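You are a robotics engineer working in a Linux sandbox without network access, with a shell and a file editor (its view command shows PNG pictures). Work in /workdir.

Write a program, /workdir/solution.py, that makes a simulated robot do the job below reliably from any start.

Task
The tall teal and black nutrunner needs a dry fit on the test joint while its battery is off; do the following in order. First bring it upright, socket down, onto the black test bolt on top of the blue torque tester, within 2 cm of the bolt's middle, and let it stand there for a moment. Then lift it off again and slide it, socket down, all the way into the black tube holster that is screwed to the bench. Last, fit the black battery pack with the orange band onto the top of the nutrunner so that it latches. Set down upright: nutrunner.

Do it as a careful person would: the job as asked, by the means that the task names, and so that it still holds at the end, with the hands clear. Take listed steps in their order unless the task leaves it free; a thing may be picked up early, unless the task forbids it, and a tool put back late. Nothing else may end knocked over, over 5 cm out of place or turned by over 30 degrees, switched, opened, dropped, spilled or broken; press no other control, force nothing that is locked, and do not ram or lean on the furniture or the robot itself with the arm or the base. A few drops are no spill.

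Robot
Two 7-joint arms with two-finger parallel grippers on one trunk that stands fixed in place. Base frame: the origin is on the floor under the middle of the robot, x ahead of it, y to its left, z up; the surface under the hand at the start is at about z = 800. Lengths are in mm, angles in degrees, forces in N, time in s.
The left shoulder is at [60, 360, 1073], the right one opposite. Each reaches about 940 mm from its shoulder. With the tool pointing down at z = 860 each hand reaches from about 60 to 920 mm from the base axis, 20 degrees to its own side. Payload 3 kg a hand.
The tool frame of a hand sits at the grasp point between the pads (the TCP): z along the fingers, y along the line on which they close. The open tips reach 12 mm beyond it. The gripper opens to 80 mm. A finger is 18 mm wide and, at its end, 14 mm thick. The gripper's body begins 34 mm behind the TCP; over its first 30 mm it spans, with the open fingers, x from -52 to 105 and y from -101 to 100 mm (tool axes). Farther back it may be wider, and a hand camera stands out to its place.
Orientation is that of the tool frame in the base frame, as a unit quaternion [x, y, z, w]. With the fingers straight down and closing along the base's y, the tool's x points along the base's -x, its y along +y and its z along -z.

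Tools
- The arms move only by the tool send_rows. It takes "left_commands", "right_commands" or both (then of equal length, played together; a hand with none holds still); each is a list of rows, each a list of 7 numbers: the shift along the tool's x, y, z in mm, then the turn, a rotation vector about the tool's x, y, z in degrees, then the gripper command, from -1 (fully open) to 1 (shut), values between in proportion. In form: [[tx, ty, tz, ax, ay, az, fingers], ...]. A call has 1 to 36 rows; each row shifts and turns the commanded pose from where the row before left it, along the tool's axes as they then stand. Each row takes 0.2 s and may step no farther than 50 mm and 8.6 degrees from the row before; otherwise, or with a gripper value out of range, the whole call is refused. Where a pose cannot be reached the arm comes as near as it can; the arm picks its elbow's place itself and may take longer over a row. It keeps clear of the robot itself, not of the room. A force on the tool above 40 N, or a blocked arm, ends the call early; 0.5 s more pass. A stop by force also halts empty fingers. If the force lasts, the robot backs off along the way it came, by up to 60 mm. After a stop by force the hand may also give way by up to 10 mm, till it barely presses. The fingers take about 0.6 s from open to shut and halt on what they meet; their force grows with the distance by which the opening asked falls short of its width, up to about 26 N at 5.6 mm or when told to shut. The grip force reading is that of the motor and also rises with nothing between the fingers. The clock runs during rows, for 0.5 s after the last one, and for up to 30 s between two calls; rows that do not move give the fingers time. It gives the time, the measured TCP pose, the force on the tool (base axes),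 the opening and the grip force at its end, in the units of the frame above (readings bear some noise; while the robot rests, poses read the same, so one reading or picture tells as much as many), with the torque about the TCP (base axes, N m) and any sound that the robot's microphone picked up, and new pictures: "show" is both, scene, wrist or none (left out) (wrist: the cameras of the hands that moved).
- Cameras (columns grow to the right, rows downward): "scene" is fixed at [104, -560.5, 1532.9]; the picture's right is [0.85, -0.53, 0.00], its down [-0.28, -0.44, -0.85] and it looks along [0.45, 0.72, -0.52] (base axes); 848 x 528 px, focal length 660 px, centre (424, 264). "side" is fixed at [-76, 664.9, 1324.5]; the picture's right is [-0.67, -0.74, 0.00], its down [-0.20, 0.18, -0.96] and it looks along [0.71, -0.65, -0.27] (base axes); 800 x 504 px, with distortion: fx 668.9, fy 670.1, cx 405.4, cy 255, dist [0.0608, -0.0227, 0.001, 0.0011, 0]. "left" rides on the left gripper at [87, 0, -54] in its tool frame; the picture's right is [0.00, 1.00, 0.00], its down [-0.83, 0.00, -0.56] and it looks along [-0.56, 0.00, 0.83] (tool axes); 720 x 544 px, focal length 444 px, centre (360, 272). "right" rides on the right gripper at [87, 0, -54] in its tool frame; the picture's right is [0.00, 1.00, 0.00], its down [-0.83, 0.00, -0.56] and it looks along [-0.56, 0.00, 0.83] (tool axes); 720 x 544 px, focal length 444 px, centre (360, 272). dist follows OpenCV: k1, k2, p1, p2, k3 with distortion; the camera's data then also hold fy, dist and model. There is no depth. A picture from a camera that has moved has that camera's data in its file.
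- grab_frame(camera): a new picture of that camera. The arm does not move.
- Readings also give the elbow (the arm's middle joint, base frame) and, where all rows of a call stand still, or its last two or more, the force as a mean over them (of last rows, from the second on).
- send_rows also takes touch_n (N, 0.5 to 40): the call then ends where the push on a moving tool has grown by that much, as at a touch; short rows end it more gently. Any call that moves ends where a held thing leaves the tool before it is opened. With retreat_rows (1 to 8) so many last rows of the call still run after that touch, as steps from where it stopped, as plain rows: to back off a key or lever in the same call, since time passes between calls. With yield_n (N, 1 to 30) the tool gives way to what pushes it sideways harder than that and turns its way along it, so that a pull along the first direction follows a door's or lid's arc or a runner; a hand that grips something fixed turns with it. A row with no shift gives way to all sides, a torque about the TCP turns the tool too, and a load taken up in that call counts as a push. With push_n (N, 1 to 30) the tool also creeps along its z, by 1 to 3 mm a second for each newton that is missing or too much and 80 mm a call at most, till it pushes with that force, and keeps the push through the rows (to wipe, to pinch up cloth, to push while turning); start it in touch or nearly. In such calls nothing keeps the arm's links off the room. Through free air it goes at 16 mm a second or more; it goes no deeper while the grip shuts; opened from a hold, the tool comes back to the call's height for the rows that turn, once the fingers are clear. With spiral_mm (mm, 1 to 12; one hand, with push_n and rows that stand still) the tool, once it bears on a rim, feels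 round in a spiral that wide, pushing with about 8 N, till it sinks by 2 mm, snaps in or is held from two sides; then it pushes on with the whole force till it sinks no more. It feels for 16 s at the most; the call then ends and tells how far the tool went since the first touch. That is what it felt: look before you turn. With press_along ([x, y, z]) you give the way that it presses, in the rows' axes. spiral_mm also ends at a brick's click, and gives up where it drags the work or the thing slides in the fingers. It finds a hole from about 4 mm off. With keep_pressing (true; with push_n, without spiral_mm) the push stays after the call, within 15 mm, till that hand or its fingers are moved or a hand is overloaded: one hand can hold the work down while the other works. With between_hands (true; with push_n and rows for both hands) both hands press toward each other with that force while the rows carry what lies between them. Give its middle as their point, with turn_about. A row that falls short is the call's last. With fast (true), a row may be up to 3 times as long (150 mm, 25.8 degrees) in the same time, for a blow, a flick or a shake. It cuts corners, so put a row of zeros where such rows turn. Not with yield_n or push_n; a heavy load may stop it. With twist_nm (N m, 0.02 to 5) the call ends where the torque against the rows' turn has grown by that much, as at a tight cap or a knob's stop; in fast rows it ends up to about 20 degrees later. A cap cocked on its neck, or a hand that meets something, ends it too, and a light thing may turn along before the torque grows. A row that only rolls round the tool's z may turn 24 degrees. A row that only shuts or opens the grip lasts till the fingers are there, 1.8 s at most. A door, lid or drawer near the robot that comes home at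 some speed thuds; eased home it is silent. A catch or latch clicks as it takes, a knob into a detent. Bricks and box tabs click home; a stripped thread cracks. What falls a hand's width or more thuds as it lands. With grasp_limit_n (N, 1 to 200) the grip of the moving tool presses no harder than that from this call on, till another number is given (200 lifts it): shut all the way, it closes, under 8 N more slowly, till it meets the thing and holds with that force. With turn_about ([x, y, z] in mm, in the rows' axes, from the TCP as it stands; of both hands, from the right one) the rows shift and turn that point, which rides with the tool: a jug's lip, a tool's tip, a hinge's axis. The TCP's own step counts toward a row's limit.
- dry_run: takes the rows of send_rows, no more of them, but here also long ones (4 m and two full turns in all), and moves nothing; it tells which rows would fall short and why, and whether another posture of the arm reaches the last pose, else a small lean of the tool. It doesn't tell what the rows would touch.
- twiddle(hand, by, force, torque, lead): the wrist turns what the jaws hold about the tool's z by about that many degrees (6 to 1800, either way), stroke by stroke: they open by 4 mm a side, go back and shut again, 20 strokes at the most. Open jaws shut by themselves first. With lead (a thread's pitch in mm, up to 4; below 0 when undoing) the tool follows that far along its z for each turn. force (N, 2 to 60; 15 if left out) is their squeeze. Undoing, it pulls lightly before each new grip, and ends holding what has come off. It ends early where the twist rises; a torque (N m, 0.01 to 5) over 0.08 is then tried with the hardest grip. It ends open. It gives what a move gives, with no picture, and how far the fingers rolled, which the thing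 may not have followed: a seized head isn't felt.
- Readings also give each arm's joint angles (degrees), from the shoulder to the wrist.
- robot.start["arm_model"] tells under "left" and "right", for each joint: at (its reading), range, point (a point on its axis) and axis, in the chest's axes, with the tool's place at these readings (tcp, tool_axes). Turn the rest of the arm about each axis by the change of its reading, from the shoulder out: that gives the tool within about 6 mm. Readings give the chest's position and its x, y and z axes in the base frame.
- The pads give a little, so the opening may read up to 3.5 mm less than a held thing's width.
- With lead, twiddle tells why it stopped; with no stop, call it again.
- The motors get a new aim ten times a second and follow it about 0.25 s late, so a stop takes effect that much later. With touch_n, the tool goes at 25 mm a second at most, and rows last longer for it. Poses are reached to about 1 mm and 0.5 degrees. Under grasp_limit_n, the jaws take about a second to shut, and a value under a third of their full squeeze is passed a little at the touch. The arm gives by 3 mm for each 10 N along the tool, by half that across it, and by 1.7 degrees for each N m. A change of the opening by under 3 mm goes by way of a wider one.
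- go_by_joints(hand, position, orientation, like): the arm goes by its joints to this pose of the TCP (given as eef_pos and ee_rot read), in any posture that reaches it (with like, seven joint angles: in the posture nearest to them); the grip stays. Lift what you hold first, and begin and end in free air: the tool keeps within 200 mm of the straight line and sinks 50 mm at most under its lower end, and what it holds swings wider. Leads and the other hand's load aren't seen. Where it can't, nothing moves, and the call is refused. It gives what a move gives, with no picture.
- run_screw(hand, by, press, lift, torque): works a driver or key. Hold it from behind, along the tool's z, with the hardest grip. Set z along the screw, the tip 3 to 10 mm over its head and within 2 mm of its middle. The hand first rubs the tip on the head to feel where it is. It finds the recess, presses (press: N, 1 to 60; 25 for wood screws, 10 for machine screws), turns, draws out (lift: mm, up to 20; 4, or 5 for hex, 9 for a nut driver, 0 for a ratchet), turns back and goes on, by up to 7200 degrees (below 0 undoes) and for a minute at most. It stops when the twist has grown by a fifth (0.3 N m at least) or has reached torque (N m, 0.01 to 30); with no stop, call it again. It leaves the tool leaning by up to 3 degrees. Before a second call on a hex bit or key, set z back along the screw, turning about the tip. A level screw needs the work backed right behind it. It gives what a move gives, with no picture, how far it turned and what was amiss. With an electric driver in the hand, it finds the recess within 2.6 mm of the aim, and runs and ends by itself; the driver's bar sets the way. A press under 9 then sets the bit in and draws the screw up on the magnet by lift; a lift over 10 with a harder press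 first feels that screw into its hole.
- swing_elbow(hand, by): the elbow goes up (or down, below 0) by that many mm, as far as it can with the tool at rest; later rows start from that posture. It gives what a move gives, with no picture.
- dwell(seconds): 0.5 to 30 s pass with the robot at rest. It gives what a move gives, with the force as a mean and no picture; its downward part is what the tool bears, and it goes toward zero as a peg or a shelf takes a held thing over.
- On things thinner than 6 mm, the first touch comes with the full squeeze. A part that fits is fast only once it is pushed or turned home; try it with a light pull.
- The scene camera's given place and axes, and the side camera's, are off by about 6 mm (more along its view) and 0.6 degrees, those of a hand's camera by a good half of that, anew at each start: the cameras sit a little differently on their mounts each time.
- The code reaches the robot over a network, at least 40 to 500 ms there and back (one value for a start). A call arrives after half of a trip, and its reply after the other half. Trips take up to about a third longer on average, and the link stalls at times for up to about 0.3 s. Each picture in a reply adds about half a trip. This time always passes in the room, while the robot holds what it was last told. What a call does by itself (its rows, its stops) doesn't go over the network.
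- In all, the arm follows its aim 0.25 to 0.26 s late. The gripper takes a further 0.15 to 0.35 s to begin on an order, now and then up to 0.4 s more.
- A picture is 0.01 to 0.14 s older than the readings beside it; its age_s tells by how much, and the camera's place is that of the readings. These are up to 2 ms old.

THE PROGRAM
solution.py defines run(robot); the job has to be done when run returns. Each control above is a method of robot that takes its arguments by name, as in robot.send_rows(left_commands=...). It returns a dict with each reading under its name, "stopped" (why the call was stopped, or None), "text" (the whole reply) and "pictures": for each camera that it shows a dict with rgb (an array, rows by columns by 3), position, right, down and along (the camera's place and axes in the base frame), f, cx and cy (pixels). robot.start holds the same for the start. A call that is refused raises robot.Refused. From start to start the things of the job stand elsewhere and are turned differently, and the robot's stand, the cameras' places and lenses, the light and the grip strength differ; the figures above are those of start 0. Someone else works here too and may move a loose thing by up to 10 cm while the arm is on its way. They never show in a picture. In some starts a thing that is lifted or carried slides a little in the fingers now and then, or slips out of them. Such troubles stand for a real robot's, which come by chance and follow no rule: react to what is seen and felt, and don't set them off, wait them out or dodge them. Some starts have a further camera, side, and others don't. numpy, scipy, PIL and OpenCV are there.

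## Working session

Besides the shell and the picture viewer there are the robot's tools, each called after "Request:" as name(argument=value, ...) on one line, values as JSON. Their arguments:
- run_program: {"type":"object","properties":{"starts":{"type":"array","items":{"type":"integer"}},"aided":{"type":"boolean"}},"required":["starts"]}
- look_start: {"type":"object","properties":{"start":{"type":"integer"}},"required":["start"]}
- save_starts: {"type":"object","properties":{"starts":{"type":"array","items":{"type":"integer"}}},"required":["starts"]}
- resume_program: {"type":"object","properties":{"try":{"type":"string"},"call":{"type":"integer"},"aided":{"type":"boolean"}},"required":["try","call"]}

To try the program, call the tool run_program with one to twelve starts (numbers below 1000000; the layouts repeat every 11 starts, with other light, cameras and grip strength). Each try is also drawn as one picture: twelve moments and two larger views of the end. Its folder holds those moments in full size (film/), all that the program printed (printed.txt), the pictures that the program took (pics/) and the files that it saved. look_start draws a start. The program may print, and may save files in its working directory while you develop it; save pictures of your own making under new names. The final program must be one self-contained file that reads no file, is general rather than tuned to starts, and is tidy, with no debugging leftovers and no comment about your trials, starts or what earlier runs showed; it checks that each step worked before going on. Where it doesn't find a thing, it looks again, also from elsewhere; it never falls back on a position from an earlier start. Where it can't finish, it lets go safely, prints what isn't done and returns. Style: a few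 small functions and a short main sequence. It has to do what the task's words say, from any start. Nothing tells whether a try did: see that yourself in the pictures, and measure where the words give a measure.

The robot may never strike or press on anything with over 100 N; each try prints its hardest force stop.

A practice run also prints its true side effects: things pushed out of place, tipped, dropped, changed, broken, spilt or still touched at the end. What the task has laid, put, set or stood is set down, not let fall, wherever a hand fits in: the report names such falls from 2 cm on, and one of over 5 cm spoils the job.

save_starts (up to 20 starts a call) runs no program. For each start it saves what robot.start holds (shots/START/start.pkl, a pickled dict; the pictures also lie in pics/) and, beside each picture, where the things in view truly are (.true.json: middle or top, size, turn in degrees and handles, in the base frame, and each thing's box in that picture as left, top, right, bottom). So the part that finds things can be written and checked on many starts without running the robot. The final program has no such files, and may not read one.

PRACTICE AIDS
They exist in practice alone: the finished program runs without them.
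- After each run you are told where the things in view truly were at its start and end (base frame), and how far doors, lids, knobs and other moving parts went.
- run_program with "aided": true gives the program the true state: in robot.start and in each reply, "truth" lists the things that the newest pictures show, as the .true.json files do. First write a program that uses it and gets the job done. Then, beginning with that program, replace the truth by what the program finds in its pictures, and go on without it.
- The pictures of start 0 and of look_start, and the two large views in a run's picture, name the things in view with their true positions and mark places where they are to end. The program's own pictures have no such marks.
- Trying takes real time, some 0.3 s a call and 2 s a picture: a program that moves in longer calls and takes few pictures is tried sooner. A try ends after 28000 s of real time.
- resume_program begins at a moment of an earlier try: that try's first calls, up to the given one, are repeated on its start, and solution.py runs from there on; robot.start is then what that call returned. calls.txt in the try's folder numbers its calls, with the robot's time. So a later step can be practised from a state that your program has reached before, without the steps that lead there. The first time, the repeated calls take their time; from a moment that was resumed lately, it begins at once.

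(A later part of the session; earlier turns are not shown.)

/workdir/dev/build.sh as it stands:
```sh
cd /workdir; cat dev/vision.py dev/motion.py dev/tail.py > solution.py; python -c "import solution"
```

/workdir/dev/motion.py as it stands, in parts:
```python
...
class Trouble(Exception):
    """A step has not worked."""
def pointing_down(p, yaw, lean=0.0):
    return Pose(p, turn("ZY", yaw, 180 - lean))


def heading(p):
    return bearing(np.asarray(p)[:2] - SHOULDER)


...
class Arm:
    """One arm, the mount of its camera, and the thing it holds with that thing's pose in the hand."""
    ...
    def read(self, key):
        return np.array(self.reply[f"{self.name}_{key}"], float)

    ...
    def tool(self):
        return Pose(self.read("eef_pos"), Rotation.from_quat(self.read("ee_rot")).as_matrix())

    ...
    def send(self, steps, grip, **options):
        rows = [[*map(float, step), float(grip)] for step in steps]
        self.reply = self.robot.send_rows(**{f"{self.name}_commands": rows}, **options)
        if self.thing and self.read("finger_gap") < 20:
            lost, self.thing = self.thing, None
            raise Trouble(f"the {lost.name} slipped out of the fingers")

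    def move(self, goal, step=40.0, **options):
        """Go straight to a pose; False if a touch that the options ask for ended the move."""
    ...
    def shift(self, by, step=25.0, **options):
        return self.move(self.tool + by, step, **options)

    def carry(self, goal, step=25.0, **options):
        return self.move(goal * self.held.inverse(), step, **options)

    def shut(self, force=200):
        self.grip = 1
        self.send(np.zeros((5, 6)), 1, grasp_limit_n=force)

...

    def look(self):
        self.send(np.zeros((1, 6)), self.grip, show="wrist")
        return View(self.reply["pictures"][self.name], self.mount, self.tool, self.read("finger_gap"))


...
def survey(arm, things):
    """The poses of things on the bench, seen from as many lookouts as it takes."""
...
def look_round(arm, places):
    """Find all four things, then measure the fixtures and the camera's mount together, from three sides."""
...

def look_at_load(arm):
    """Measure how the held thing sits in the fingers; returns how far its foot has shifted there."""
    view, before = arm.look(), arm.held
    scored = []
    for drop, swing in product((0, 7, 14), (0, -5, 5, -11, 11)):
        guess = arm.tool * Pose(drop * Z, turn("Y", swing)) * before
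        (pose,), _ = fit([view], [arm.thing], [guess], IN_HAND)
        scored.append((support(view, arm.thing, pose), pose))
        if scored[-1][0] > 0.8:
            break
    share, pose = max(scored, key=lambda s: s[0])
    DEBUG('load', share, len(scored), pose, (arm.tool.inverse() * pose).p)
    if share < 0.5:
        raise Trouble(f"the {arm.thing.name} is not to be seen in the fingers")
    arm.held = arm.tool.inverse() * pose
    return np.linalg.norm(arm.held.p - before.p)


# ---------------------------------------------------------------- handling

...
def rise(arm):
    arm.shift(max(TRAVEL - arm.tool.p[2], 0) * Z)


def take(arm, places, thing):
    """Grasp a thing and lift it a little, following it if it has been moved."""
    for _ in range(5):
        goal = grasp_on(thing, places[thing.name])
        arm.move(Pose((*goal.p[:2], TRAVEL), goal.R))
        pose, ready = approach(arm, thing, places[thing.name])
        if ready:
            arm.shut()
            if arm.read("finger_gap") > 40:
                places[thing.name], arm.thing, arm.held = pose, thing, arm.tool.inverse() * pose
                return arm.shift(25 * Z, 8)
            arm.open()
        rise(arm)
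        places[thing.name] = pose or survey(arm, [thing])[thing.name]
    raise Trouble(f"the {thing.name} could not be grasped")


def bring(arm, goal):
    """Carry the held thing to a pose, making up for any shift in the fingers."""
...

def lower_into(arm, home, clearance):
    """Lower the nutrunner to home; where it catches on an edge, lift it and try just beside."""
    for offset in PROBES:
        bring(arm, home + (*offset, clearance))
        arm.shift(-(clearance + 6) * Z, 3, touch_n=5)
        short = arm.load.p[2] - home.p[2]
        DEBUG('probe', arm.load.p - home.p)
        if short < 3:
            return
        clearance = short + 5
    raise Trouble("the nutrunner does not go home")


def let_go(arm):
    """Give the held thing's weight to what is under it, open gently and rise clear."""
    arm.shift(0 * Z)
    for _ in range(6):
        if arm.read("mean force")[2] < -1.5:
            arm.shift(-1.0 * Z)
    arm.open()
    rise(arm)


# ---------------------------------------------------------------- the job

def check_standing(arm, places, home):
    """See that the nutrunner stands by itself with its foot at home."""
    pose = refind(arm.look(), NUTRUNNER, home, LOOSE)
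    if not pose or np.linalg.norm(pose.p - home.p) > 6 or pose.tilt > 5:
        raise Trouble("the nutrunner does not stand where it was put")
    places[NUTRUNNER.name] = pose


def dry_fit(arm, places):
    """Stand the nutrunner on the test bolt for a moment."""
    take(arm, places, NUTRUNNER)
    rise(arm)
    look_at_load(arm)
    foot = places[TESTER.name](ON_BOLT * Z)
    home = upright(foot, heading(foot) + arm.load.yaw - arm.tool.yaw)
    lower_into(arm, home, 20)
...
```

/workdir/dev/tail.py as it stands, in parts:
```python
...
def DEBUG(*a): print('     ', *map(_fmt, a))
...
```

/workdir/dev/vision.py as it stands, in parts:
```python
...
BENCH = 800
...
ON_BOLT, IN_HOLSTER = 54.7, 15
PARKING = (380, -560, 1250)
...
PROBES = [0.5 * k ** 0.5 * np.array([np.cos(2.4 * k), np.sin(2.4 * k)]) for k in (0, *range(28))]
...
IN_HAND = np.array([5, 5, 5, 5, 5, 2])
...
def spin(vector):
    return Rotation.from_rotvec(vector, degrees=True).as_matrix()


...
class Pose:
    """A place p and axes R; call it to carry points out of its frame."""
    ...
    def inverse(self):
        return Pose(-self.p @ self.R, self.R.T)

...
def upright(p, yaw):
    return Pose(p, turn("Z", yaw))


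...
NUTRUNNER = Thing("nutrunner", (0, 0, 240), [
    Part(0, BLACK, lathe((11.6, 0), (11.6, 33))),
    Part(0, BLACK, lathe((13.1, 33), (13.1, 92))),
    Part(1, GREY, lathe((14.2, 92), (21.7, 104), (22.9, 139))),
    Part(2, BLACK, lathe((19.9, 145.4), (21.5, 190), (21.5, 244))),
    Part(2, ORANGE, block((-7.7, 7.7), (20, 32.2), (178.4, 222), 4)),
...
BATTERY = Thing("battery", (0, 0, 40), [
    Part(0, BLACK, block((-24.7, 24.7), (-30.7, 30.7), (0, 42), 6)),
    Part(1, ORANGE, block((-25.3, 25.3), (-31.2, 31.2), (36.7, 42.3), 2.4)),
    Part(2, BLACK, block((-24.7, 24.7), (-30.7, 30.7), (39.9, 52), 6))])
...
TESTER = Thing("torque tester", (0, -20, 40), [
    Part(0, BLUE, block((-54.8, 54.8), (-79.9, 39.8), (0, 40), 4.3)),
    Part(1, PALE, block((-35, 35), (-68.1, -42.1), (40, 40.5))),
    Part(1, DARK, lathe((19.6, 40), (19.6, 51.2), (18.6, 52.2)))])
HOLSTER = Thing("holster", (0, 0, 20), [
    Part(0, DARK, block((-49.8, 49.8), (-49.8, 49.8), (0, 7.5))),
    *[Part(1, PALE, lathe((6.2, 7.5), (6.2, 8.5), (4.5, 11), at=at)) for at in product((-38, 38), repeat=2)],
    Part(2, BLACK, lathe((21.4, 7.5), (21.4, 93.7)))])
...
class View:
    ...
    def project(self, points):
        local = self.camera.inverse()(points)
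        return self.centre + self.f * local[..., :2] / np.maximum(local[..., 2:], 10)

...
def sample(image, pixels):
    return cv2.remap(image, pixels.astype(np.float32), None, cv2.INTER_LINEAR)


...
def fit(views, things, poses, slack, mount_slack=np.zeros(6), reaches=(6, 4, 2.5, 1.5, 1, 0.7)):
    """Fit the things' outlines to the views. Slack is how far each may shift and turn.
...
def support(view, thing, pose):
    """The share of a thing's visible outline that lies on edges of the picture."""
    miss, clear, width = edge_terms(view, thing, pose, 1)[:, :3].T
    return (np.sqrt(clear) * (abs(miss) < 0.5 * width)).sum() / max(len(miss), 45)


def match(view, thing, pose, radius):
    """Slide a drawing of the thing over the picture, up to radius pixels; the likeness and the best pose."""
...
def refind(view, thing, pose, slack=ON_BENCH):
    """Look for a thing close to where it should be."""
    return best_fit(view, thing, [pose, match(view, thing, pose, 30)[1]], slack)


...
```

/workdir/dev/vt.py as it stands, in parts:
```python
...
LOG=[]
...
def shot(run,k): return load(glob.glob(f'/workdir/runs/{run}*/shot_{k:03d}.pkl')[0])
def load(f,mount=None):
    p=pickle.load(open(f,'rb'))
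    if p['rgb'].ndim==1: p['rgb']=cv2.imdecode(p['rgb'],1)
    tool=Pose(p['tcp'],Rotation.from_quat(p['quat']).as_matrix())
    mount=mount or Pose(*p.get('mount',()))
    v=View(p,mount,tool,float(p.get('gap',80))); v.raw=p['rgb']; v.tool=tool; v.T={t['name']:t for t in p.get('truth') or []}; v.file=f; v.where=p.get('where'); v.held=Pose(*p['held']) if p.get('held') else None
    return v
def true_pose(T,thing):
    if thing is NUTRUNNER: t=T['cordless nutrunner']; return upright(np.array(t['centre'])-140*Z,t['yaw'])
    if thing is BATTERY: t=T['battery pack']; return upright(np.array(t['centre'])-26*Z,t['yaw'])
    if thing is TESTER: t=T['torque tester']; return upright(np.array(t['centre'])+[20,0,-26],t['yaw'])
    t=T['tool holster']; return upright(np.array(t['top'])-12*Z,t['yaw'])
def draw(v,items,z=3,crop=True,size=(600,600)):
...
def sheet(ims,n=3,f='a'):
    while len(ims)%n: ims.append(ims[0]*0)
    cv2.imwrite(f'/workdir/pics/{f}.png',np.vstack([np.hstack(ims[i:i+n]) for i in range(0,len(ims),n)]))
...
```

```bash
cd /workdir; grep -E "RES|heard" runs/022*/printed.txt | cut -c1-200; grep -c probe runs/022*/printed.txt
```

```text
RES foot [-0.23, 0.1, 0.44] head [-0.2  0.4] yaw -23.6 -> foot [-0.1  0.2  0.7] head [-0.4  0.3] tilt 0.1 dir 142
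RES foot [0.07, -0.12, 0.19] head [-0.1  0.4] yaw -23.5 -> foot [0.1 0.2 0.4] head [-0.  -0.1] tilt 0.0 dir -105
RES foot [-0.26, 0.02, 0.03] head [ 0.3 -0.2] yaw -23.5 -> foot [ 0.1 -0.   0.5] head [-0.  0.] tilt 0.0 dir 95
RES foot [1.01, -0.16, 0.24] head [0.1 1.1] yaw -23.7 -> foot [1.1 0.1 0.3] head [ 0.1 -0.2] tilt 0.1 dir -58
RES foot [-0.48, -0.32, 0.16] head [0.3 0. ] yaw -22.7 -> foot [-0.4 -0.1  0.4] head [-0.4 -0.1] tilt 0.1 dir -157
RES foot [-0.6, -0.41, 0.12] head [-0.2  0.1] yaw -24.4 -> foot [-0.6 -0.6  0.5] head [-0.3  0.5] tilt 0.1 dir 125
RES foot [0.21, -0.06, 0.31] head [-1.   0.2] yaw -23.1 -> foot [0.3 0.4 0.3] head [ 0.  -0.3] tilt 0.1 dir -82
RES foot [1.13, -0.41, 0.23] head [-0.5  0.5] yaw -23.5 -> foot [ 0.7 -0.1  0.6] head [13.4  1.4] tilt 2.9 dir 6
10
```

```bash
cd /workdir; cat runs/022*/printed.txt | cut -c1-200 | tail -72 | head -52
```

```text
t 392.3  [ 699.2   76.9 1121.8] yaw -23 F [ 0.1  0.  -0.1] M [-0.02, 0.03, 0.02] gap 79.8 0.1  
   LOOK 35 t 393.3 see | cor [700.0, 75.0, 995.0] -25.0 0
      fit nutrunner 0.75 0.73 [699.9  75.4 856.3] yaw -24.7 tilt 0.1
RES foot [0.21, -0.06, 0.31] head [-1.   0.2] yaw -23.1 -> foot [0.3 0.4 0.3] head [ 0.  -0.3] tilt 0.1 dir -82
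t 395.8 shut [ 698.9   76.3 1121.4] yaw -23 F [-0.1 -0.1  0. ] M [-0.08, 0.03, 0.01] gap 65.2 25.8  
t 397.6 cage [698.9  74.1 977.5] yaw 50 F [ 0.  -0.1  0.1] M [0.0, 0.0, -0.03] gap 80.2 0.0  
   LOOK 36 t 398.5 see | cor [700.0, 75.0, 995.0] -25.0 0
      fit nutrunner 0.80 0.73 [699.6  74.8 856.1] yaw -24.8 tilt 0.0
t 401.4 shift/move [ 700.1   76.1 1127.1] yaw -23 F [-0.3 -0.9 -8. ] M [-0.21, 0.1, -0.01] gap 65.2 26.0  
   LOOK 37 t 402.3 look_at_load | cor [701.0, 75.0, 1000.0] -25.0 0
      load 0.78 15 [700.7  75.8 861.9] yaw -24.7 tilt 0.4 [ 25.5   3.4 264. ]
t 405.6 lower_into/bring/carry/move [ 697.9   77.2 1131.5] yaw -22 F [ 0.1 -0.  -8.5] M [0.0, 0.01, -0.04] gap 65.2 25.3  
   LOOK 38 t 406.6 lower_into/bring/look_at_load | cor [699.0, 76.0, 1005.0] -24.0 0
      load 0.81 1 [699.2  77.1 865.9] yaw -23.5 tilt 0.5 [ 25.4   3.4 264.2]
t 409.4 lower_into/bring/carry/move [ 698.5   76.4 1131.5] yaw -22 F [-0.1 -0.3 -8.7] M [-0.01, -0.02, 0.01] gap 65.2 25.2  
t 411.4 lower_into/shift/move [ 699.6   76.3 1127.4] yaw -22 F [-0.3  0.2 -1.2] M [0.0, -0.08, 0.0] gap 65.2 25.6 STOP ['stopped in row 6 (left hand): touch']
      probe [ 3.9 -0.5  6. ]
t 413.9 lower_into/bring/carry/move [ 697.3   76.9 1129.7] yaw -22 F [-0.2  0.1 -8.6] M [0.02, 0.01, 0.0] gap 65.2 25.6  
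   LOOK 39 t 414.9 lower_into/bring/look_at_load | cor [698.0, 75.0, 1003.0] -24.0 0
      load 0.78 15 [697.2  75.1 864.3] yaw -23.5 tilt 0.2 [ 23.9   4.3 264.3]
t 418.2 lower_into/bring/carry/move [ 698.9   76.6 1131.9] yaw -22 F [ 0.2 -0.1 -8.3] M [0.01, 0.02, 0.03] gap 65.2 25.5  
   LOOK 40 t 419.2 lower_into/bring/look_at_load | cor [699.0, 75.0, 1005.0] -24.0 0
      load 0.81 1 [698.9  74.8 866.6] yaw -23.5 tilt 0.2 [ 23.7   4.3 264.2]
t 421.9 lower_into/bring/carry/move [ 699.1   77.1 1132.7] yaw -22 F [-0.  -0.2 -8.3] M [0.0, 0.01, 0.02] gap 65.2 25.5  
t 424.3 lower_into/shift/move [ 699.7   76.9 1121.6] yaw -22 F [ 0.2  0.3 -0.1] M [0.09, 0.03, 0.01] gap 65.2 25.4  
      probe [ 2.5 -0.6  0.3]
t 426.9 shift/move [ 699.6   76.9 1121.6] yaw -22 F [0.1 0.  2.4] M [0.08, -0.04, -0.04] gap 65.2 25.6  
t 428.6 shut [ 699.5   76.9 1121.6] yaw -22 F [ 0.5 -0.1  2.6] M [0.04, 0.02, -0.01] gap 65.2 13.2  
t 430.4 shut [ 699.5   76.9 1121.6] yaw -22 F [0.3 0.1 2.6] M [0.01, -0.03, -0.01] gap 65.3 5.4  
t 432.2 shut [ 699.5   76.9 1121.6] yaw -22 F [ 0.4 -0.2  2.4] M [0.0, 0.02, 0.0] gap 65.8 2.6  
   LOOK 41 t 433.1 see | cor [700.0, 75.0, 995.0] -24.0 0
      fit nutrunner 0.80 0.73 [700.7  74.6 856.2] yaw -23.5 tilt 0.1
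t 435.2 cage [698.8  74.  977.6] yaw 50 F [ 0.1 -0.1 -0.1] M [-0.03, -0.01, -0.03] gap 56.2 0.1  
t 437.8  [ 699.5   76.8 1122. ] yaw -22 F [ 0.  -0.3 -0.4] M [0.01, 0.01, 0.01] gap 69.4 0.1  
t 440.6  [ 699.6   76.8 1122. ] yaw -22 F [0.1 0.1 0.3] M [0.01, -0.01, -0.03] gap 79.6 0.1  
   LOOK 42 t 441.5 see | cor [707.0, 76.0, 995.0] -24.0 3
      fit nutrunner 0.80 0.75 [700.3  74.9 856.6] yaw -23.9 tilt 2.9
RES foot [1.13, -0.41, 0.23] head [-0.5  0.5] yaw -23.5 -> foot [ 0.7 -0.1  0.6] head [13.4  1.4] tilt 2.9 dir 6
t 444.0 shut [ 699.3   77.6 1122.1] yaw -22 F [-0.4  0.7  0.4] M [0.01, -0.01, 0.0] gap 65.7 25.9  
t 445.8 cage [698.5  74.  977.4] yaw 50 F [ 0.2 -0.7 -0.2] M [0.0, 0.04, -0.01] gap 79.9 0.1  
   LOOK 43 t 446.8 see | cor [706.0, 73.0, 995.0] -20.0 3
      fit nutrunner 0.83 0.74 [699.6  75.  856.1] yaw -20.2 tilt 3.0
t 449.6 shift/move [ 698.    77.6 1129.5] yaw -22 F [-0.2 -0.2 -8.7] M [0.04, 0.11, -0.05] gap 65.7 25.3  
   LOOK 44 t 450.6 look_at_load | cor [702.0, 76.0, 1002.0] -21.0 4
      load 0.77 15 [692.2  80.9 863.7] yaw -20.3 tilt 4.7 [ 32.    6.1 264. ]
t 453.9 lower_into/bring/carry/move [ 686.8   81.3 1130.7] yaw -26 F [ 0.1  0.  -8.2] M [0.04, 0.12, -0.01] gap 65.4 26.2  
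   LOOK 45 t 454.8 lower_into/bring/look_at_load | cor [696.0, 77.0, 1004.0] -24.0 2
      load 0.77 15 [692.1  80.2 864.7] yaw -24.3 tilt 2.1 [ 42.5   7.9 262.5]
t 458.1 lower_into/bring/carry/move [ 686.2   83.2 1132.1] yaw -25 F [ 0.1 -0.  -8.7] M [0.05, 0.05, -0.01] gap 65.4 25.4  
   LOOK 46 t 459.1 lower_into/bring/look_at_load | cor [695.0, 78.0, 1005.0] -24.0 2
      load 0.76 15 [690.8  81.1 865.9] yaw -23.2 tilt 2.1 [ 52.   10.3 260.8]
t 462.3 lower_into/bring/carry/move [ 687.8   82.4 1131.7] yaw -25 F [-0.  -0.5 -8.6] M [0.01, 0.08, -0.01] gap 65.4 25.5  
```

```bash
cd /workdir/dev; cat > t2.py <<'E'
from vt import *
ims=[]
def face(v,p):
    s=np.sign(p.inverse()(v.camera.p)[1])
    g=np.stack(np.meshgrid(np.arange(-30,30,.2),[31*s],np.arange(55,-5,-.2),indexing='ij'),-1)[:,0].transpose(1,0,2)
    c=sample(v.soft,v.project(p(g)))
    z=c[225:265,70:230]; print(s,np.percentile(z[...,0]-z[...,2],[50,75,90]), np.percentile(z.mean(-1),[25,75]))
    return (255*np.clip(c[...,::-1],0,1)**.6).astype(np.uint8)
V=[shot('017_start3',k) for k in (19,20,21)]+[load(f'/workdir/runs/003_start0/shot_{t}.pkl',Pose([0.64,0.94,3.05],spin([-.29,.06,-.52]))) for t in ['b90','b40','b40s','b40t']]+[load('/workdir/runs/010_start0/shot_bat.pkl',Pose([0.64,0.94,3.05],spin([-.29,.06,-.52])))]
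for v in V:
    refind(v,BATTERY,true_pose(v.T,BATTERY),np.array([20,20,5,1,1,10])); p=LOG[-1][-1]
    ims+= [draw(v,[(BATTERY,p)],size=(300,300)),face(v,p)]
sheet(ims,4)
E
python t2.py
```

```text
   fit battery 0.82 0.86 [ 529.94 -150.08  799.89] yaw -90.0 tilt 0.6
-1.0 [-0. -0.  0.] [0.2  0.37]
   fit battery 0.83 0.91 [ 529.92 -149.97  799.63] yaw -89.9 tilt 0.6
-1.0 [-0. -0.  0.] [0.08 0.31]
   fit battery 0.79 0.92 [ 529.7  -150.03  799.76] yaw -89.9 tilt 0.7
-1.0 [-0.  0.  0.] [0.04 0.18]
   fit battery 1.00 0.88 [ 479.69 -150.7   798.81] yaw -89.4 tilt 0.1
-1.0 [0. 0. 0.] [0.1  0.11]
   fit battery 0.88 0.89 [ 480.89 -151.2   798.64] yaw -89.9 tilt 0.8
-1.0 [-0. -0.  0.] [0.04 0.26]
   fit battery 0.92 0.90 [ 481.68 -149.35  798.9 ] yaw -89.9 tilt 0.6
1.0 [-0.  0.  0.] [0.06 0.08]
   fit battery 0.81 0.87 [ 479.87 -148.88  798.96] yaw -89.7 tilt 0.5
1.0 [0.09 0.17 0.19] [0.16 0.29]
   fit battery 0.82 0.91 [ 479.58 -150.14  800.39] yaw -89.9 tilt 0.7
-1.0 [0.01 0.01 0.01] [0.05 0.19]
```

View /workdir/pics/a.png

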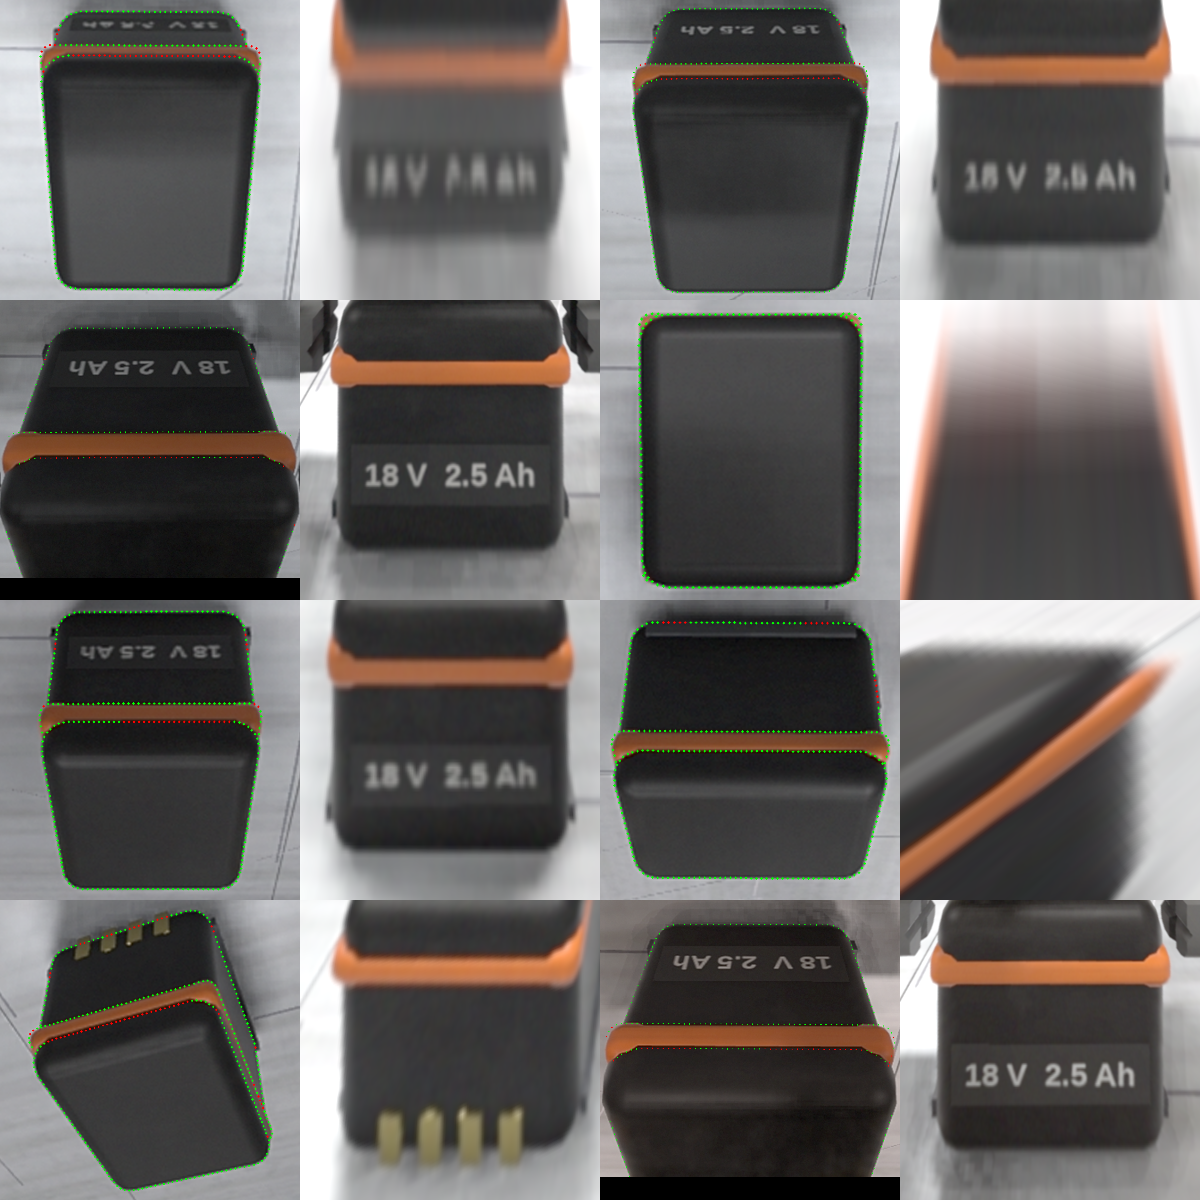

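```bash
cd /workdir/dev; python - <<'E'
s=open('motion.py').read()
a=s.index('def lower_into(')
s=s[:a]+'''def lower_into(arm, home, clearance):
    """Lower the nutrunner to home; where it catches on an edge, lift it and try just beside."""
    for offset in PROBES:
        bring(arm, home + (*offset, clearance))
        arm.shift(-(clearance + 6) * Z, 1 + clearance / 45, touch_n=4)
        short = arm.load.p[2] - home.p[2]
        DEBUG('probe', arm.load.p - home.p)
        if short < 3:
            return
        clearance = short + 5
    raise Trouble("the nutrunner does not go home")


def let_go(arm):
    """Give the held thing's weight to what is under it, and open gently."""
    for _ in range(6):
        if arm.force()[2] > -2:
            break
        arm.shift(-0.8 * Z, 1)
    arm.open()


# ---------------------------------------------------------------- the job

def see_nutrunner(arm, places, home):
    """Measure the nutrunner where it has just been let go."""
    pose = look_near(arm, NUTRUNNER, home)
    if np.linalg.norm(pose.p - home.p) > 6:
        raise Trouble("the nutrunner is not where it was put")
    places[NUTRUNNER.name] = pose
    return pose


def stands_free(arm, guard, places, home):
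    """Let the nutrunner go between the other hand's loose fingers; take hold again if it leans on them."""
    guard.part(55)
    let_go(arm)
    pose = see_nutrunner(arm, places, home)
    if pose.tilt > 0.7:
        arm.shift(arm.tool.R[:, 0] * (arm.tool.inverse() * pose)(266 * Z)[0], 3)
        arm.hold(NUTRUNNER, pose)
    guard.part(80)
    return not arm.thing


def dry_fit(arm, guard, places):
    """Stand the nutrunner on the test bolt for a moment."""
    take(arm, places, NUTRUNNER)
    rise(arm)
    look_at_load(arm)
    foot = places[TESTER.name](ON_BOLT * Z)
    home = upright(foot, heading(foot) + arm.load.yaw - arm.tool.yaw)
    bring(arm, home + 30 * Z)
    lower_into(arm, home, 12)
    collar = pointing_down(foot + 122 * Z, 50, 90)
    way = [collar * Pose(-150 * Z) + 30 * Z, collar * Pose(-45 * Z), collar * Pose(-2 * Z)]
    for pose in way:
        guard.move(pose, 25)
    for _ in range(6):
        if stands_free(arm, guard, places, home):
            break
        look_at_load(arm)
        arm.carry(Pose(arm.load.p, home.R), 3)
        arm.shift(20 * Z, 8)
        lower_into(arm, home, 12)
    for pose in (way[1], way[0], pointing_down(PARKING, 0)):
        guard.move(pose, 25)
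    if arm.thing:
        raise Trouble("the nutrunner will not stand on the bolt")
    rise(arm)
    arm.robot.dwell(seconds=3)
    see_nutrunner(arm, places, home)


def holster(arm, guard, places):
    """Slide the nutrunner all the way into the holster, contact plate away from the robot."""
    take(arm, places, NUTRUNNER)
    rise(arm)
    look_at_load(arm)
    foot = places[HOLSTER.name](IN_HOLSTER * Z)
    home = upright(foot, heading(foot) - 90)
    lower_into(arm, home, 92)
    let_go(arm)
    rise(arm)
    see_nutrunner(arm, places, home)


def contacts_face(view, pose):
    """Whether the end of the battery that faces the camera is the one with the gold contacts."""
    end = 31 * np.sign(pose.inverse()(view.camera.p)[1])
    r, g, b = sample(view.soft, view.project(pose(list(product(range(-16, 17), [end], range(2, 8)))))[None])[0].T
    return np.percentile((r - b) / (g + 0.15), 80) > 0.12, end > 0


def fit_battery(arm, guard, places):
    """Set the battery on the nutrunner's head and slide it against the contact plate till it latches."""
    take(arm, places, BATTERY)
    look_at_load(arm)
    gold, plus = contacts_face(arm.look(), arm.load)
    if gold != plus:
        arm.held = arm.held * upright((0, 0, 0), 180)
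    seat = places[NUTRUNNER.name] * Pose(280 * Z)
    before = seat * Pose((0, -160, 22))
    arm.carry(Pose((*before.p[:2], BENCH + 70), before.R))
    arm.carry(before)
    bring(arm, seat * Pose((0, -18, 22)))
    if arm.shift(-30 * Z, 1.5, touch_n=2):
        raise Trouble("the battery did not meet the nutrunner's head")
    arm.shift(32 * seat.R[:, 1], 1.5, touch_n=6)
    if "snap" not in arm.reply["text"]:
        raise Trouble("the battery did not latch")
    let_go(arm)
    arm.shift(50 * Z)
    arm.shift((-100, 0, 0))
    arm.look()


def run(robot):
    arm, guard, places = Arm(robot, "left"), Arm(robot, "right"), {}
    guard.move(pointing_down(PARKING, 0))
    look_round(arm, places)
    for step in (dry_fit, holster, fit_battery):
        try:
            step(arm, guard, places)
        except Trouble:
            if not arm.thing:
                rise(arm); survey(arm, [TESTER])
            raise
'''
a=s.index('    def shut('); b=s.index('    def look(self')
s=s[:a]+'''    def wait(self, rows, **options):
        self.send(np.zeros((rows, 6)), self.grip, **options)

    def force(self):
        self.wait(4)
        return self.read("mean force")

    def part(self, gap):
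        self.grip = max(1 - gap / 40, -1)
        self.wait(4)

    def hold(self, thing, pose):
        """Shut the fingers on a thing; whether they met it."""
        self.grip = 1
        self.wait(5, grasp_limit_n=200)
        if self.read("finger_gap") > 35:
            self.thing, self.held = thing, self.tool.inverse() * pose
        return bool(self.thing)

    def open(self):
        """Ease the squeeze off first, so that the pads do not flick what they held."""
        for force in (12, 5, 2):
            self.wait(3, grasp_limit_n=force)
        self.thing = None
        self.part(self.read("finger_gap") + 4.5)
        self.part(80)

'''+s[b:]
s=s.replace("self.send(np.zeros((1, 6)), self.grip, show=","self.wait(1, show=")
s=s.replace('''        if ready:
            arm.shut()
            if arm.read("finger_gap") > 40:
                places[thing.name], arm.thing, arm.held = pose, thing, arm.tool.inverse() * pose
                return arm.shift(25 * Z, 8)
            arm.open()
''','''        if ready and arm.hold(thing, pose):
            places[thing.name] = pose
            return arm.shift(25 * Z, 8)
        arm.part(80)
''')
a=s.index('def look_at_load'); b=s.index('# ---------------------------------------------------------------- handling')
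s=s[:a]+'''def look_near(arm, thing, pose):
    """Measure a thing that is in or between the fingers, where it may have swung or slid from a pose."""
    view, scored = arm.look(), []
    for drop, swing, pivot in product((0, 7, 14), (0, -4, 4, -9, 9), (arm.tool.p, pose.p)):
        guess = Pose(pivot, spin(swing * arm.tool.R[:, 1])) * (pose + -pivot) + -drop * Z
        (seen,), _ = fit([view], [thing], [guess], IN_HAND)
        scored.append((support(view, thing, seen), seen))
        if scored[-1][0] > 0.75:
            break
    share, seen = max(scored, key=lambda s: s[0])
    DEBUG('near', share, len(scored), seen, (arm.tool.inverse() * seen).p)
    if share < 0.55:
        raise Trouble(f"the {thing.name} is not to be seen at the fingers")
    return seen


def look_at_load(arm):
    """Measure how the held thing sits in the fingers; returns how far its foot has shifted there."""
    before, seen = arm.held, look_near(arm, arm.thing, arm.load)
    arm.held = arm.tool.inverse() * seen
    return np.linalg.norm(arm.held.p - before.p)


'''+s[b:]
open('motion.py','w').write(s)
E
sed -i 's/^PARKING = .*/PARKING = (430, -480, 1130)/' vision.py; sh build.sh
cat > /workdir/dev/summ.py <<'E'
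import sys,glob,re
for d in sorted(glob.glob(f'/workdir/runs/{sys.argv[1]}*'),key=lambda d:int(d.split('start')[1])):
    L=open(d+'/printed.txt').read().split('\n'); print('==',d.split('/')[-1],[l.strip() for l in L if l.strip()][-1][:150])
    print('   probes',' '.join(l.split('probe')[1].strip() for l in L if ' probe ' in l))
    for l in L:
        if 'heard' in l or 'left the tool' in l or 'reach' in l or 'blocked' in l or l.startswith(('Trouble','Not done','Again')): print('   ',re.sub(r' F \[.*gap',' gap',l)[:260])
        m=re.match(r'\s+near ([\d.]+) (\d+) .*tilt ([\d.]+)',l)
        if m and (float(m[1])<.68 or float(m[3])>2): print('   ',l.strip())
        m=re.match(r'\s+fit \D+ ([\d.]+) ([-\d.]+)',l)
        if m and (float(m[1])<.68 or float(m[2])<.62): print('   ',l.strip())
E
```

```text
(no output)
```

Request:
run_program(starts=[0,1,2,4,5,6], aided=true)

```text
start 0: the program ran to its end; ended at 279 s after 109 calls; force stops 0; side effects: battery is still touched; picture: runs/023_start0/film.png
truly, at the start (base frame, mm): cordless nutrunner middle [418.0, 140.0, 940.0], turned -103.0 degrees; torque tester middle [680.0, 75.0, 826.0], turned -90.0 degrees; tool holster top [720.0, 220.0, 812.0], turned -90.0 degrees; direction switch middle [405.0, 113.0, 1062.0], slid to 0.0 (shut 0.0, open 12.0); nutrunner trigger middle [444.0, 134.0, 1000.0], slid to -0.0 (shut 0.0, open 6.0); pallet switch middle [675.0, 405.0, 882.0], turned to 0.0 degrees (shut 0.0, open 90.0)
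truly, at the end (base frame, mm): cordless nutrunner middle [721.0, 219.0, 956.0], turned -102.0 degrees; torque tester middle [680.0, 75.0, 826.0], turned -90.0 degrees; tool holster top [720.0, 220.0, 812.0], turned -90.0 degrees; battery pack middle [724.0, 216.0, 1123.0], turned -102.0 degrees; nutrunner trigger middle [748.0, 212.0, 1016.0], slid to -0.0 (shut 0.0, open 6.0); emergency stop button middle [770.0, 390.0, 898.0], slid to 0.0 (shut 0.0, open 8.0); test bolt middle [700.0, 75.0, 856.0], turned to 0.0 degrees (shut 0.0, open 790.0); pallet switch middle [675.0, 405.0, 882.0], turned to 0.0 degrees (shut 0.0, open 90.0); scanner trigger middle [815.0, 52.0, 834.0], slid to -0.0 (shut 0.0, open 4.0); barcode scanner middle [803.0, 44.0, 821.0], turned -90.0 degrees; slide switch middle [675.0, 495.0, 882.0], turned to 0.0 degrees (shut 0.0, open 90.0); reset button middle [765.0, 495.0, 876.0], slid to -0.0 (shut 0.0, open 4.0); flange bolt middle [715.0, -45.0, 826.0], turned 48.0 degrees; flange bolt middle [680.0, -45.0, 826.0], turned -21.0 degrees; left nest clamp middle [705.0, -320.0, 882.0], turned to 0.0 degrees (shut 0.0, open 100.0); flange bolt middle [645.0, -45.0, 826.0], turned -90.0 degrees
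truly, parts that move: direction switch slides from 0 (shut) to 12 (open) mm: 0 at the start, 0 to 0.2 on the way, 0.2 at the end; nutrunner trigger slides from 0 (shut) to 6 (open) mm: -0 at the start, -0 to -0 on the way, -0 at the end; pallet switch turns from 0 (shut) to 90 (open) degrees: 0 at the start, 0 to 0 on the way, 0 at the end; left nest clamp turns from 0 (shut) to 100 (open) degrees: 0 at the start, 0 to 0 on the way, 0 at the end; test bolt turns from 0 (shut) to 790 (open) degrees: 0 at the start, 0 to 0 on the way, 0 at the end; emergency stop button slides from 0 (shut) to 8 (open) mm: 0 at the start, 0 to 0 on the way, 0 at the end; scanner trigger slides from 0 (shut) to 4 (open) mm: -0 at the start, -0 to -0 on the way, -0 at the end; slide switch turns from 0 (shut) to 90 (open) degrees: 0 at the start, 0 to 0 on the way, 0 at the end
                                                                                                                                                                                                                                                                                                                                                                                                                                                                                                                                                                                                                                                                                                                                                                                                                                                                                                                                                                                                                                                                                                                                                                                                                                                                                                                                                                                                                                                                                                                                                                                        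                                                                                                                                                                                                                                                                                                                                                                                                                                                                                                                                                                                                                                                                                                                                                                                                                                                                                                                                                                 CRASH Trouble('the battery did not latch')

start 1: the program ran to its end; ended at 262 s after 106 calls; force stops 0; side effects: none; picture: runs/023_start1/film.png
truly, at the start (base frame, mm): cordless nutrunner middle [606.0, 155.0, 940.0], turned -34.0 degrees; torque tester middle [680.0, 125.0, 826.0], turned -90.0 degrees; tool holster top [720.0, 270.0, 812.0], turned -90.0 degrees; direction switch middle [627.0, 134.0, 1062.0], slid to 0.0 (shut 0.0, open 12.0); nutrunner trigger middle [621.0, 177.0, 1000.0], slid to -0.0 (shut 0.0, open 6.0)
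truly, at the end (base frame, mm): cordless nutrunner middle [721.0, 270.0, 955.0], turned -98.0 degrees; torque tester middle [680.0, 125.0, 826.0], turned -90.0 degrees; tool holster top [720.0, 270.0, 812.0], turned -90.0 degrees; seat pan middle [729.0, -510.0, 843.0], turned -90.0 degrees; left nest clamp middle [705.0, -270.0, 882.0], turned to 0.0 degrees (shut 0.0, open 100.0); direction switch middle [713.0, 241.0, 1077.0], slid to 0.1 (shut 0.0, open 12.0)
truly, parts that move: direction switch slides from 0 (shut) to 12 (open) mm: 0 at the start, 0 to 0.1 on the way, 0.1 at the end; nutrunner trigger slides from 0 (shut) to 6 (open) mm: -0 at the start, -0 to -0 on the way, -0 at the end; left nest clamp turns from 0 (shut) to 100 (open) degrees: 0 at the start, 0 to 0 on the way, 0 at the end; test bolt turns from 0 (shut) to 790 (open) degrees: 0 at the start, 0 to 0 on the way, 0 at the end; pallet switch turns from 0 (shut) to 90 (open) degrees: 0 at the start, 0 to 0 on the way, 0 at the end; emergency stop button slides from 0 (shut) to 8 (open) mm: 0 at the start, 0 to 0 on the way, 0 at the end; scanner trigger slides from 0 (shut) to 4 (open) mm: -0 at the start, -0 to -0 on the way, -0 at the end; slide switch turns from 0 (shut) to 90 (open) degrees: 0 at the start, 0 to 0 on the way, 0 at the end
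                                                                                                                                                                                                                                                                                                                                                                                                                                                                                                                                                                                                                                                                                                                                                                                                                                                                                                                                                                                                                                                                                                                                                                                                                                                                                                                                                                                                                                                                                                                                                                                                                                                                                                                                                                                                                                                                                                                                                                                                                                                                                                                                                                                                                                                                                                                                                                                                                                                                                                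                                            CRASH Trouble('the battery slipped out of the fingers')

start 2: the program ran to its end; ended at 255 s after 109 calls; force stops 0; side effects: battery is still touched; picture: runs/023_start2/film.png
truly, at the start (base frame, mm): cordless nutrunner middle [357.0, 190.0, 940.0], turned 133.0 degrees; torque tester middle [630.0, 75.0, 826.0], turned -90.0 degrees; tool holster top [670.0, 220.0, 812.0], turned -90.0 degrees; direction switch middle [341.0, 216.0, 1062.0], slid to 0.0 (shut 0.0, open 12.0); nutrunner trigger middle [337.0, 172.0, 1000.0], slid to -0.0 (shut 0.0, open 6.0); pallet switch middle [625.0, 405.0, 882.0], turned to 0.0 degrees (shut 0.0, open 90.0); test bolt middle [650.0, 75.0, 856.0], turned to 0.0 degrees (shut 0.0, open 790.0); flange bolt middle [595.0, -45.0, 826.0], turned -90.0 degrees; flange bolt middle [595.0, -90.0, 826.0], turned -67.0 degrees; flange bolt middle [630.0, -45.0, 826.0], turned -21.0 degrees; slide switch middle [625.0, 495.0, 882.0], turned to 0.0 degrees (shut 0.0, open 90.0); flange bolt middle [630.0, -90.0, 826.0], turned 2.0 degrees; flange bolt middle [595.0, -135.0, 826.0], turned -44.0 degrees; flange bolt middle [665.0, -45.0, 826.0], turned 48.0 degrees; flange bolt middle [665.0, -90.0, 826.0], turned 71.0 degrees; flange bolt middle [630.0, -135.0, 826.0], turned 25.0 degrees
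truly, at the end (base frame, mm): cordless nutrunner middle [671.0, 219.0, 956.0], turned -103.0 degrees; torque tester middle [630.0, 75.0, 826.0], turned -90.0 degrees; tool holster top [670.0, 220.0, 812.0], turned -90.0 degrees; battery pack middle [675.0, 218.0, 1123.0], turned -103.0 degrees; direction switch middle [661.0, 191.0, 1078.0], slid to 0.2 (shut 0.0, open 12.0); nutrunner trigger middle [698.0, 213.0, 1016.0], slid to -0.0 (shut 0.0, open 6.0); emergency stop button middle [720.0, 390.0, 898.0], slid to 0.0 (shut 0.0, open 8.0); test bolt middle [650.0, 75.0, 856.0], turned to 0.0 degrees (shut 0.0, open 790.0); pallet switch middle [625.0, 405.0, 882.0], turned to 0.0 degrees (shut 0.0, open 90.0); scanner trigger middle [765.0, 52.0, 834.0], slid to -0.0 (shut 0.0, open 4.0); left nest clamp middle [655.0, -320.0, 882.0], turned to 0.0 degrees (shut 0.0, open 100.0); barcode scanner middle [753.0, 44.0, 821.0], turned -90.0 degrees; slide switch middle [625.0, 495.0, 882.0], turned to 0.0 degrees (shut 0.0, open 90.0); reset button middle [715.0, 495.0, 876.0], slid to -0.0 (shut 0.0, open 4.0); seat pan middle [679.0, -560.0, 843.0], turned -90.0 degrees; flange bolt middle [665.0, -45.0, 826.0], turned 48.0 degrees
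truly, parts that move: direction switch slides from 0 (shut) to 12 (open) mm: 0 at the start, 0 to 0.2 on the way, 0.2 at the end; nutrunner trigger slides from 0 (shut) to 6 (open) mm: -0 at the start, -0 to -0 on the way, -0 at the end; pallet switch turns from 0 (shut) to 90 (open) degrees: 0 at the start, 0 to 0 on the way, 0 at the end; test bolt turns from 0 (shut) to 790 (open) degrees: 0 at the start, 0 to 0 on the way, 0 at the end; slide switch turns from 0 (shut) to 90 (open) degrees: 0 at the start, 0 to 0 on the way, 0 at the end; left nest clamp turns from 0 (shut) to 100 (open) degrees: 0 at the start, 0 to 0 on the way, 0 at the end; emergency stop button slides from 0 (shut) to 8 (open) mm: 0 at the start, 0 to 0 on the way, 0 at the end; clamp switch turns from 0 (shut) to 90 (open) degrees: 0 at the start, 0 to 0 on the way, 0 at the end
                                                                                                                                                                                                                                                                                                                                                                                                                                                                                                                                                                                                                                                                                                                                                                                                                                                                                                                                                                                                                                                                                                                                                                                                                                                                                                                                                                                                                                                                                                                                                                                          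                                                                                                                                                                                                                                                                                                                                                                                                                                                                                                                                                                                                                                                                                                                                                                                                                                                                                                                                                               CRASH Trouble('the battery did not latch')

start 4: the program ran to its end; ended at 327 s after 140 calls; force stops 0; side effects: none; picture: runs/023_start4/film.png
truly, at the start (base frame, mm): cordless nutrunner middle [399.0, 296.0, 940.0], turned -179.0 degrees; torque tester middle [680.0, 125.0, 826.0], turned -90.0 degrees; tool holster top [720.0, 270.0, 812.0], turned -90.0 degrees; direction switch middle [369.0, 301.0, 1062.0], slid to 0.0 (shut 0.0, open 12.0); nutrunner trigger middle [399.0, 269.0, 1000.0], slid to -0.0 (shut 0.0, open 6.0); pallet switch middle [675.0, 455.0, 882.0], turned to 0.0 degrees (shut 0.0, open 90.0); slide switch middle [675.0, 545.0, 882.0], turned to 0.0 degrees (shut 0.0, open 90.0); clamp switch middle [675.0, 635.0, 882.0], turned to 0.0 degrees (shut 0.0, open 90.0)
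truly, at the end (base frame, mm): cordless nutrunner middle [721.0, 270.0, 955.0], turned -98.0 degrees; torque tester middle [680.0, 125.0, 826.0], turned -90.0 degrees; tool holster top [720.0, 270.0, 812.0], turned -90.0 degrees; battery pack middle [723.0, 270.0, 1121.0], turned -98.0 degrees; direction switch middle [712.0, 241.0, 1077.0], slid to 0.0 (shut 0.0, open 12.0); nutrunner trigger middle [748.0, 266.0, 1014.0], slid to -0.0 (shut 0.0, open 6.0); pallet switch middle [675.0, 455.0, 882.0], turned to 0.0 degrees (shut 0.0, open 90.0); emergency stop button middle [770.0, 440.0, 898.0], slid to 0.0 (shut 0.0, open 8.0); test bolt middle [700.0, 125.0, 856.0], turned to 0.0 degrees (shut 0.0, open 790.0); slide switch middle [675.0, 545.0, 882.0], turned to 0.0 degrees (shut 0.0, open 90.0); scanner trigger middle [815.0, 102.0, 834.0], slid to -0.0 (shut 0.0, open 4.0); left nest clamp middle [705.0, -270.0, 882.0], turned to 0.0 degrees (shut 0.0, open 100.0); seat pan middle [729.0, -510.0, 843.0], turned -90.0 degrees; reset button middle [765.0, 545.0, 876.0], slid to -0.0 (shut 0.0, open 4.0); flange bolt middle [645.0, 5.0, 826.0], turned -90.0 degrees; flange bolt middle [680.0, 5.0, 826.0], turned -21.0 degrees
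truly, parts that move: direction switch slides from 0 (shut) to 12 (open) mm: 0 at the start, 0 to 0.2 on the way, 0 at the end; nutrunner trigger slides from 0 (shut) to 6 (open) mm: -0 at the start, -0 to -0 on the way, -0 at the end; pallet switch turns from 0 (shut) to 90 (open) degrees: 0 at the start, 0 to 0 on the way, 0 at the end; slide switch turns from 0 (shut) to 90 (open) degrees: 0 at the start, 0 to 0 on the way, 0 at the end; clamp switch turns from 0 (shut) to 90 (open) degrees: 0 at the start, 0 to 0 on the way, 0 at the end; left nest clamp turns from 0 (shut) to 100 (open) degrees: 0 at the start, 0 to 0 on the way, 0 at the end; test bolt turns from 0 (shut) to 790 (open) degrees: 0 at the start, 0 to 0 on the way, 0 at the end; emergency stop button slides from 0 (shut) to 8 (open) mm: 0 at the start, 0 to 0 on the way, 0 at the end
                                                                                                                                                                                                                                                                                                                                                                                                                                                                                                                                                                                                                                                                                                                                                                                                                                                                                                                                                                                                                                                                                                                                                                                                                                                                                                                                                                                                                                                                                                                                                                                            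                                                                                                                                                                                                                                                                                                                                                                                                                                                                                                                                                                                                                                                                                                                                                                                                                                                                                                                                                                                               RETURNED

start 5: the program ran to its end; ended at 289 s after 126 calls; force stops 0; side effects: none; picture: runs/023_start5/film.png
truly, at the start (base frame, mm): cordless nutrunner middle [582.0, 83.0, 940.0], turned 170.0 degrees; torque tester middle [730.0, 125.0, 826.0], turned -90.0 degrees; tool holster top [770.0, 270.0, 812.0], turned -90.0 degrees; direction switch middle [554.0, 94.0, 1062.0], slid to 0.0 (shut 0.0, open 12.0); nutrunner trigger middle [577.0, 56.0, 1000.0], slid to -0.0 (shut 0.0, open 6.0)
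truly, at the end (base frame, mm): cordless nutrunner middle [771.0, 271.0, 955.0], turned -97.0 degrees; torque tester middle [730.0, 125.0, 826.0], turned -90.0 degrees; tool holster top [770.0, 270.0, 812.0], turned -90.0 degrees; battery pack middle [774.0, 272.0, 1121.0], turned -97.0 degrees; direction switch middle [763.0, 243.0, 1077.0], slid to 0.0 (shut 0.0, open 12.0); nutrunner trigger middle [799.0, 267.0, 1014.0], slid to -0.0 (shut 0.0, open 6.0); pallet switch middle [725.0, 455.0, 882.0], turned to 0.0 degrees (shut 0.0, open 90.0); emergency stop button middle [820.0, 440.0, 898.0], slid to 0.0 (shut 0.0, open 8.0); test bolt middle [750.0, 125.0, 856.0], turned to 0.0 degrees (shut 0.0, open 790.0); slide switch middle [725.0, 545.0, 882.0], turned to 0.0 degrees (shut 0.0, open 90.0); scanner trigger middle [865.0, 102.0, 834.0], slid to -0.0 (shut 0.0, open 4.0); reset button middle [815.0, 545.0, 876.0], slid to -0.0 (shut 0.0, open 4.0); flange bolt middle [695.0, 5.0, 826.0], turned -90.0 degrees; flange bolt middle [730.0, 5.0, 826.0], turned -21.0 degrees; flange bolt middle [765.0, 5.0, 826.0], turned 48.0 degrees; barcode scanner middle [853.0, 95.0, 821.0], turned -90.0 degrees
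truly, parts that move: direction switch slides from 0 (shut) to 12 (open) mm: 0 at the start, 0 to 0.1 on the way, 0 at the end; nutrunner trigger slides from 0 (shut) to 6 (open) mm: -0 at the start, -0 to -0 on the way, -0 at the end; test bolt turns from 0 (shut) to 790 (open) degrees: 0 at the start, 0 to 0 on the way, 0 at the end; pallet switch turns from 0 (shut) to 90 (open) degrees: 0 at the start, 0 to 0 on the way, 0 at the end; emergency stop button slides from 0 (shut) to 8 (open) mm: 0 at the start, 0 to 0 on the way, 0 at the end; scanner trigger slides from 0 (shut) to 4 (open) mm: -0 at the start, -0 to -0 on the way, -0 at the end; slide switch turns from 0 (shut) to 90 (open) degrees: 0 at the start, 0 to 0 on the way, 0 at the end; reset button slides from 0 (shut) to 4 (open) mm: -0 at the start, -0 to -0 on the way, -0 at the end
                                                                                                                                                                                                                                                                                                                                                                                                                                                                                                                                                                                                                                                                                                                                                                                                                                                                                                                                                                                                                                                                                                                                                                                                                                                                                                                                                                                                                                                                                                                                                                                               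                                                                                                                                                                                                                                                                                                                                                                                                                                                                                                                                                                                                                                                                                                                                                                                                                                                                                                                                                                                            RETURNED

start 6: the program ran to its end; ended at 72 s after 22 calls; force stops 0; side effects: none; picture: runs/023_start6/film.png
truly, at the start (base frame, mm): cordless nutrunner middle [490.0, -26.0, 940.0], turned 139.0 degrees; torque tester middle [680.0, 25.0, 826.0], turned -90.0 degrees; tool holster top [720.0, 170.0, 812.0], turned -90.0 degrees; direction switch middle [471.0, -2.0, 1062.0], slid to 0.0 (shut 0.0, open 12.0); nutrunner trigger middle [472.0, -47.0, 1000.0], slid to -0.0 (shut 0.0, open 6.0); pallet switch middle [675.0, 355.0, 882.0], turned to 0.0 degrees (shut 0.0, open 90.0); test bolt middle [700.0, 25.0, 856.0], turned to 0.0 degrees (shut 0.0, open 790.0)
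truly, at the end (base frame, mm): cordless nutrunner middle [523.0, 36.0, 824.0], turned 155.0 degrees; torque tester middle [680.0, 25.0, 826.0], turned -90.0 degrees; tool holster top [720.0, 170.0, 812.0], turned -90.0 degrees; left nest clamp middle [705.0, -370.0, 882.0], turned to 0.0 degrees (shut 0.0, open 100.0); battery pack middle [480.0, -200.0, 826.0], turned -90.0 degrees; alignment pin middle [645.0, -300.0, 827.0], turned -70.0 degrees; alignment pin middle [645.0, -265.0, 827.0], turned -90.0 degrees; seat pan middle [729.0, -610.0, 843.0], turned -90.0 degrees
truly, parts that move: direction switch slides from 0 (shut) to 12 (open) mm: 0 at the start, 0 to 0 on the way, 0 at the end; nutrunner trigger slides from 0 (shut) to 6 (open) mm: -0 at the start, -0 to -0 on the way, -0 at the end; pallet switch turns from 0 (shut) to 90 (open) degrees: 0 at the start, 0 to 0 on the way, 0 at the end; test bolt turns from 0 (shut) to 790 (open) degrees: 0 at the start, 0 to 0 on the way, 0 at the end; left nest clamp turns from 0 (shut) to 100 (open) degrees: 0 at the start, 0 to 0 on the way, 0 at the end; emergency stop button slides from 0 (shut) to 8 (open) mm: 0 at the start, 0 to 0 on the way, 0 at the end; scanner trigger slides from 0 (shut) to 4 (open) mm: -0 at the start, -0 to -0 on the way, -0 at the end; slide switch turns from 0 (shut) to 90 (open) degrees: 0 at the start, 0 to 0 on the way, 0 at the end
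                                                                                                                                                                                                                                                                                                                                                                                                                                                                                                                                                                                                                                                                                                                                                                                                                                                                                                                                                                                                                                                                                                                                                                                                                                                                                                                                                                                                                                                                                                                                                                                                                                                                                                                                                                                                                                                                                                                                                                                                                                                                                                                                                                                                                                                                                                                                                                                                                                                                                                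                                          CRASH Trouble('the nutrunner slipped out of the fingers')
```

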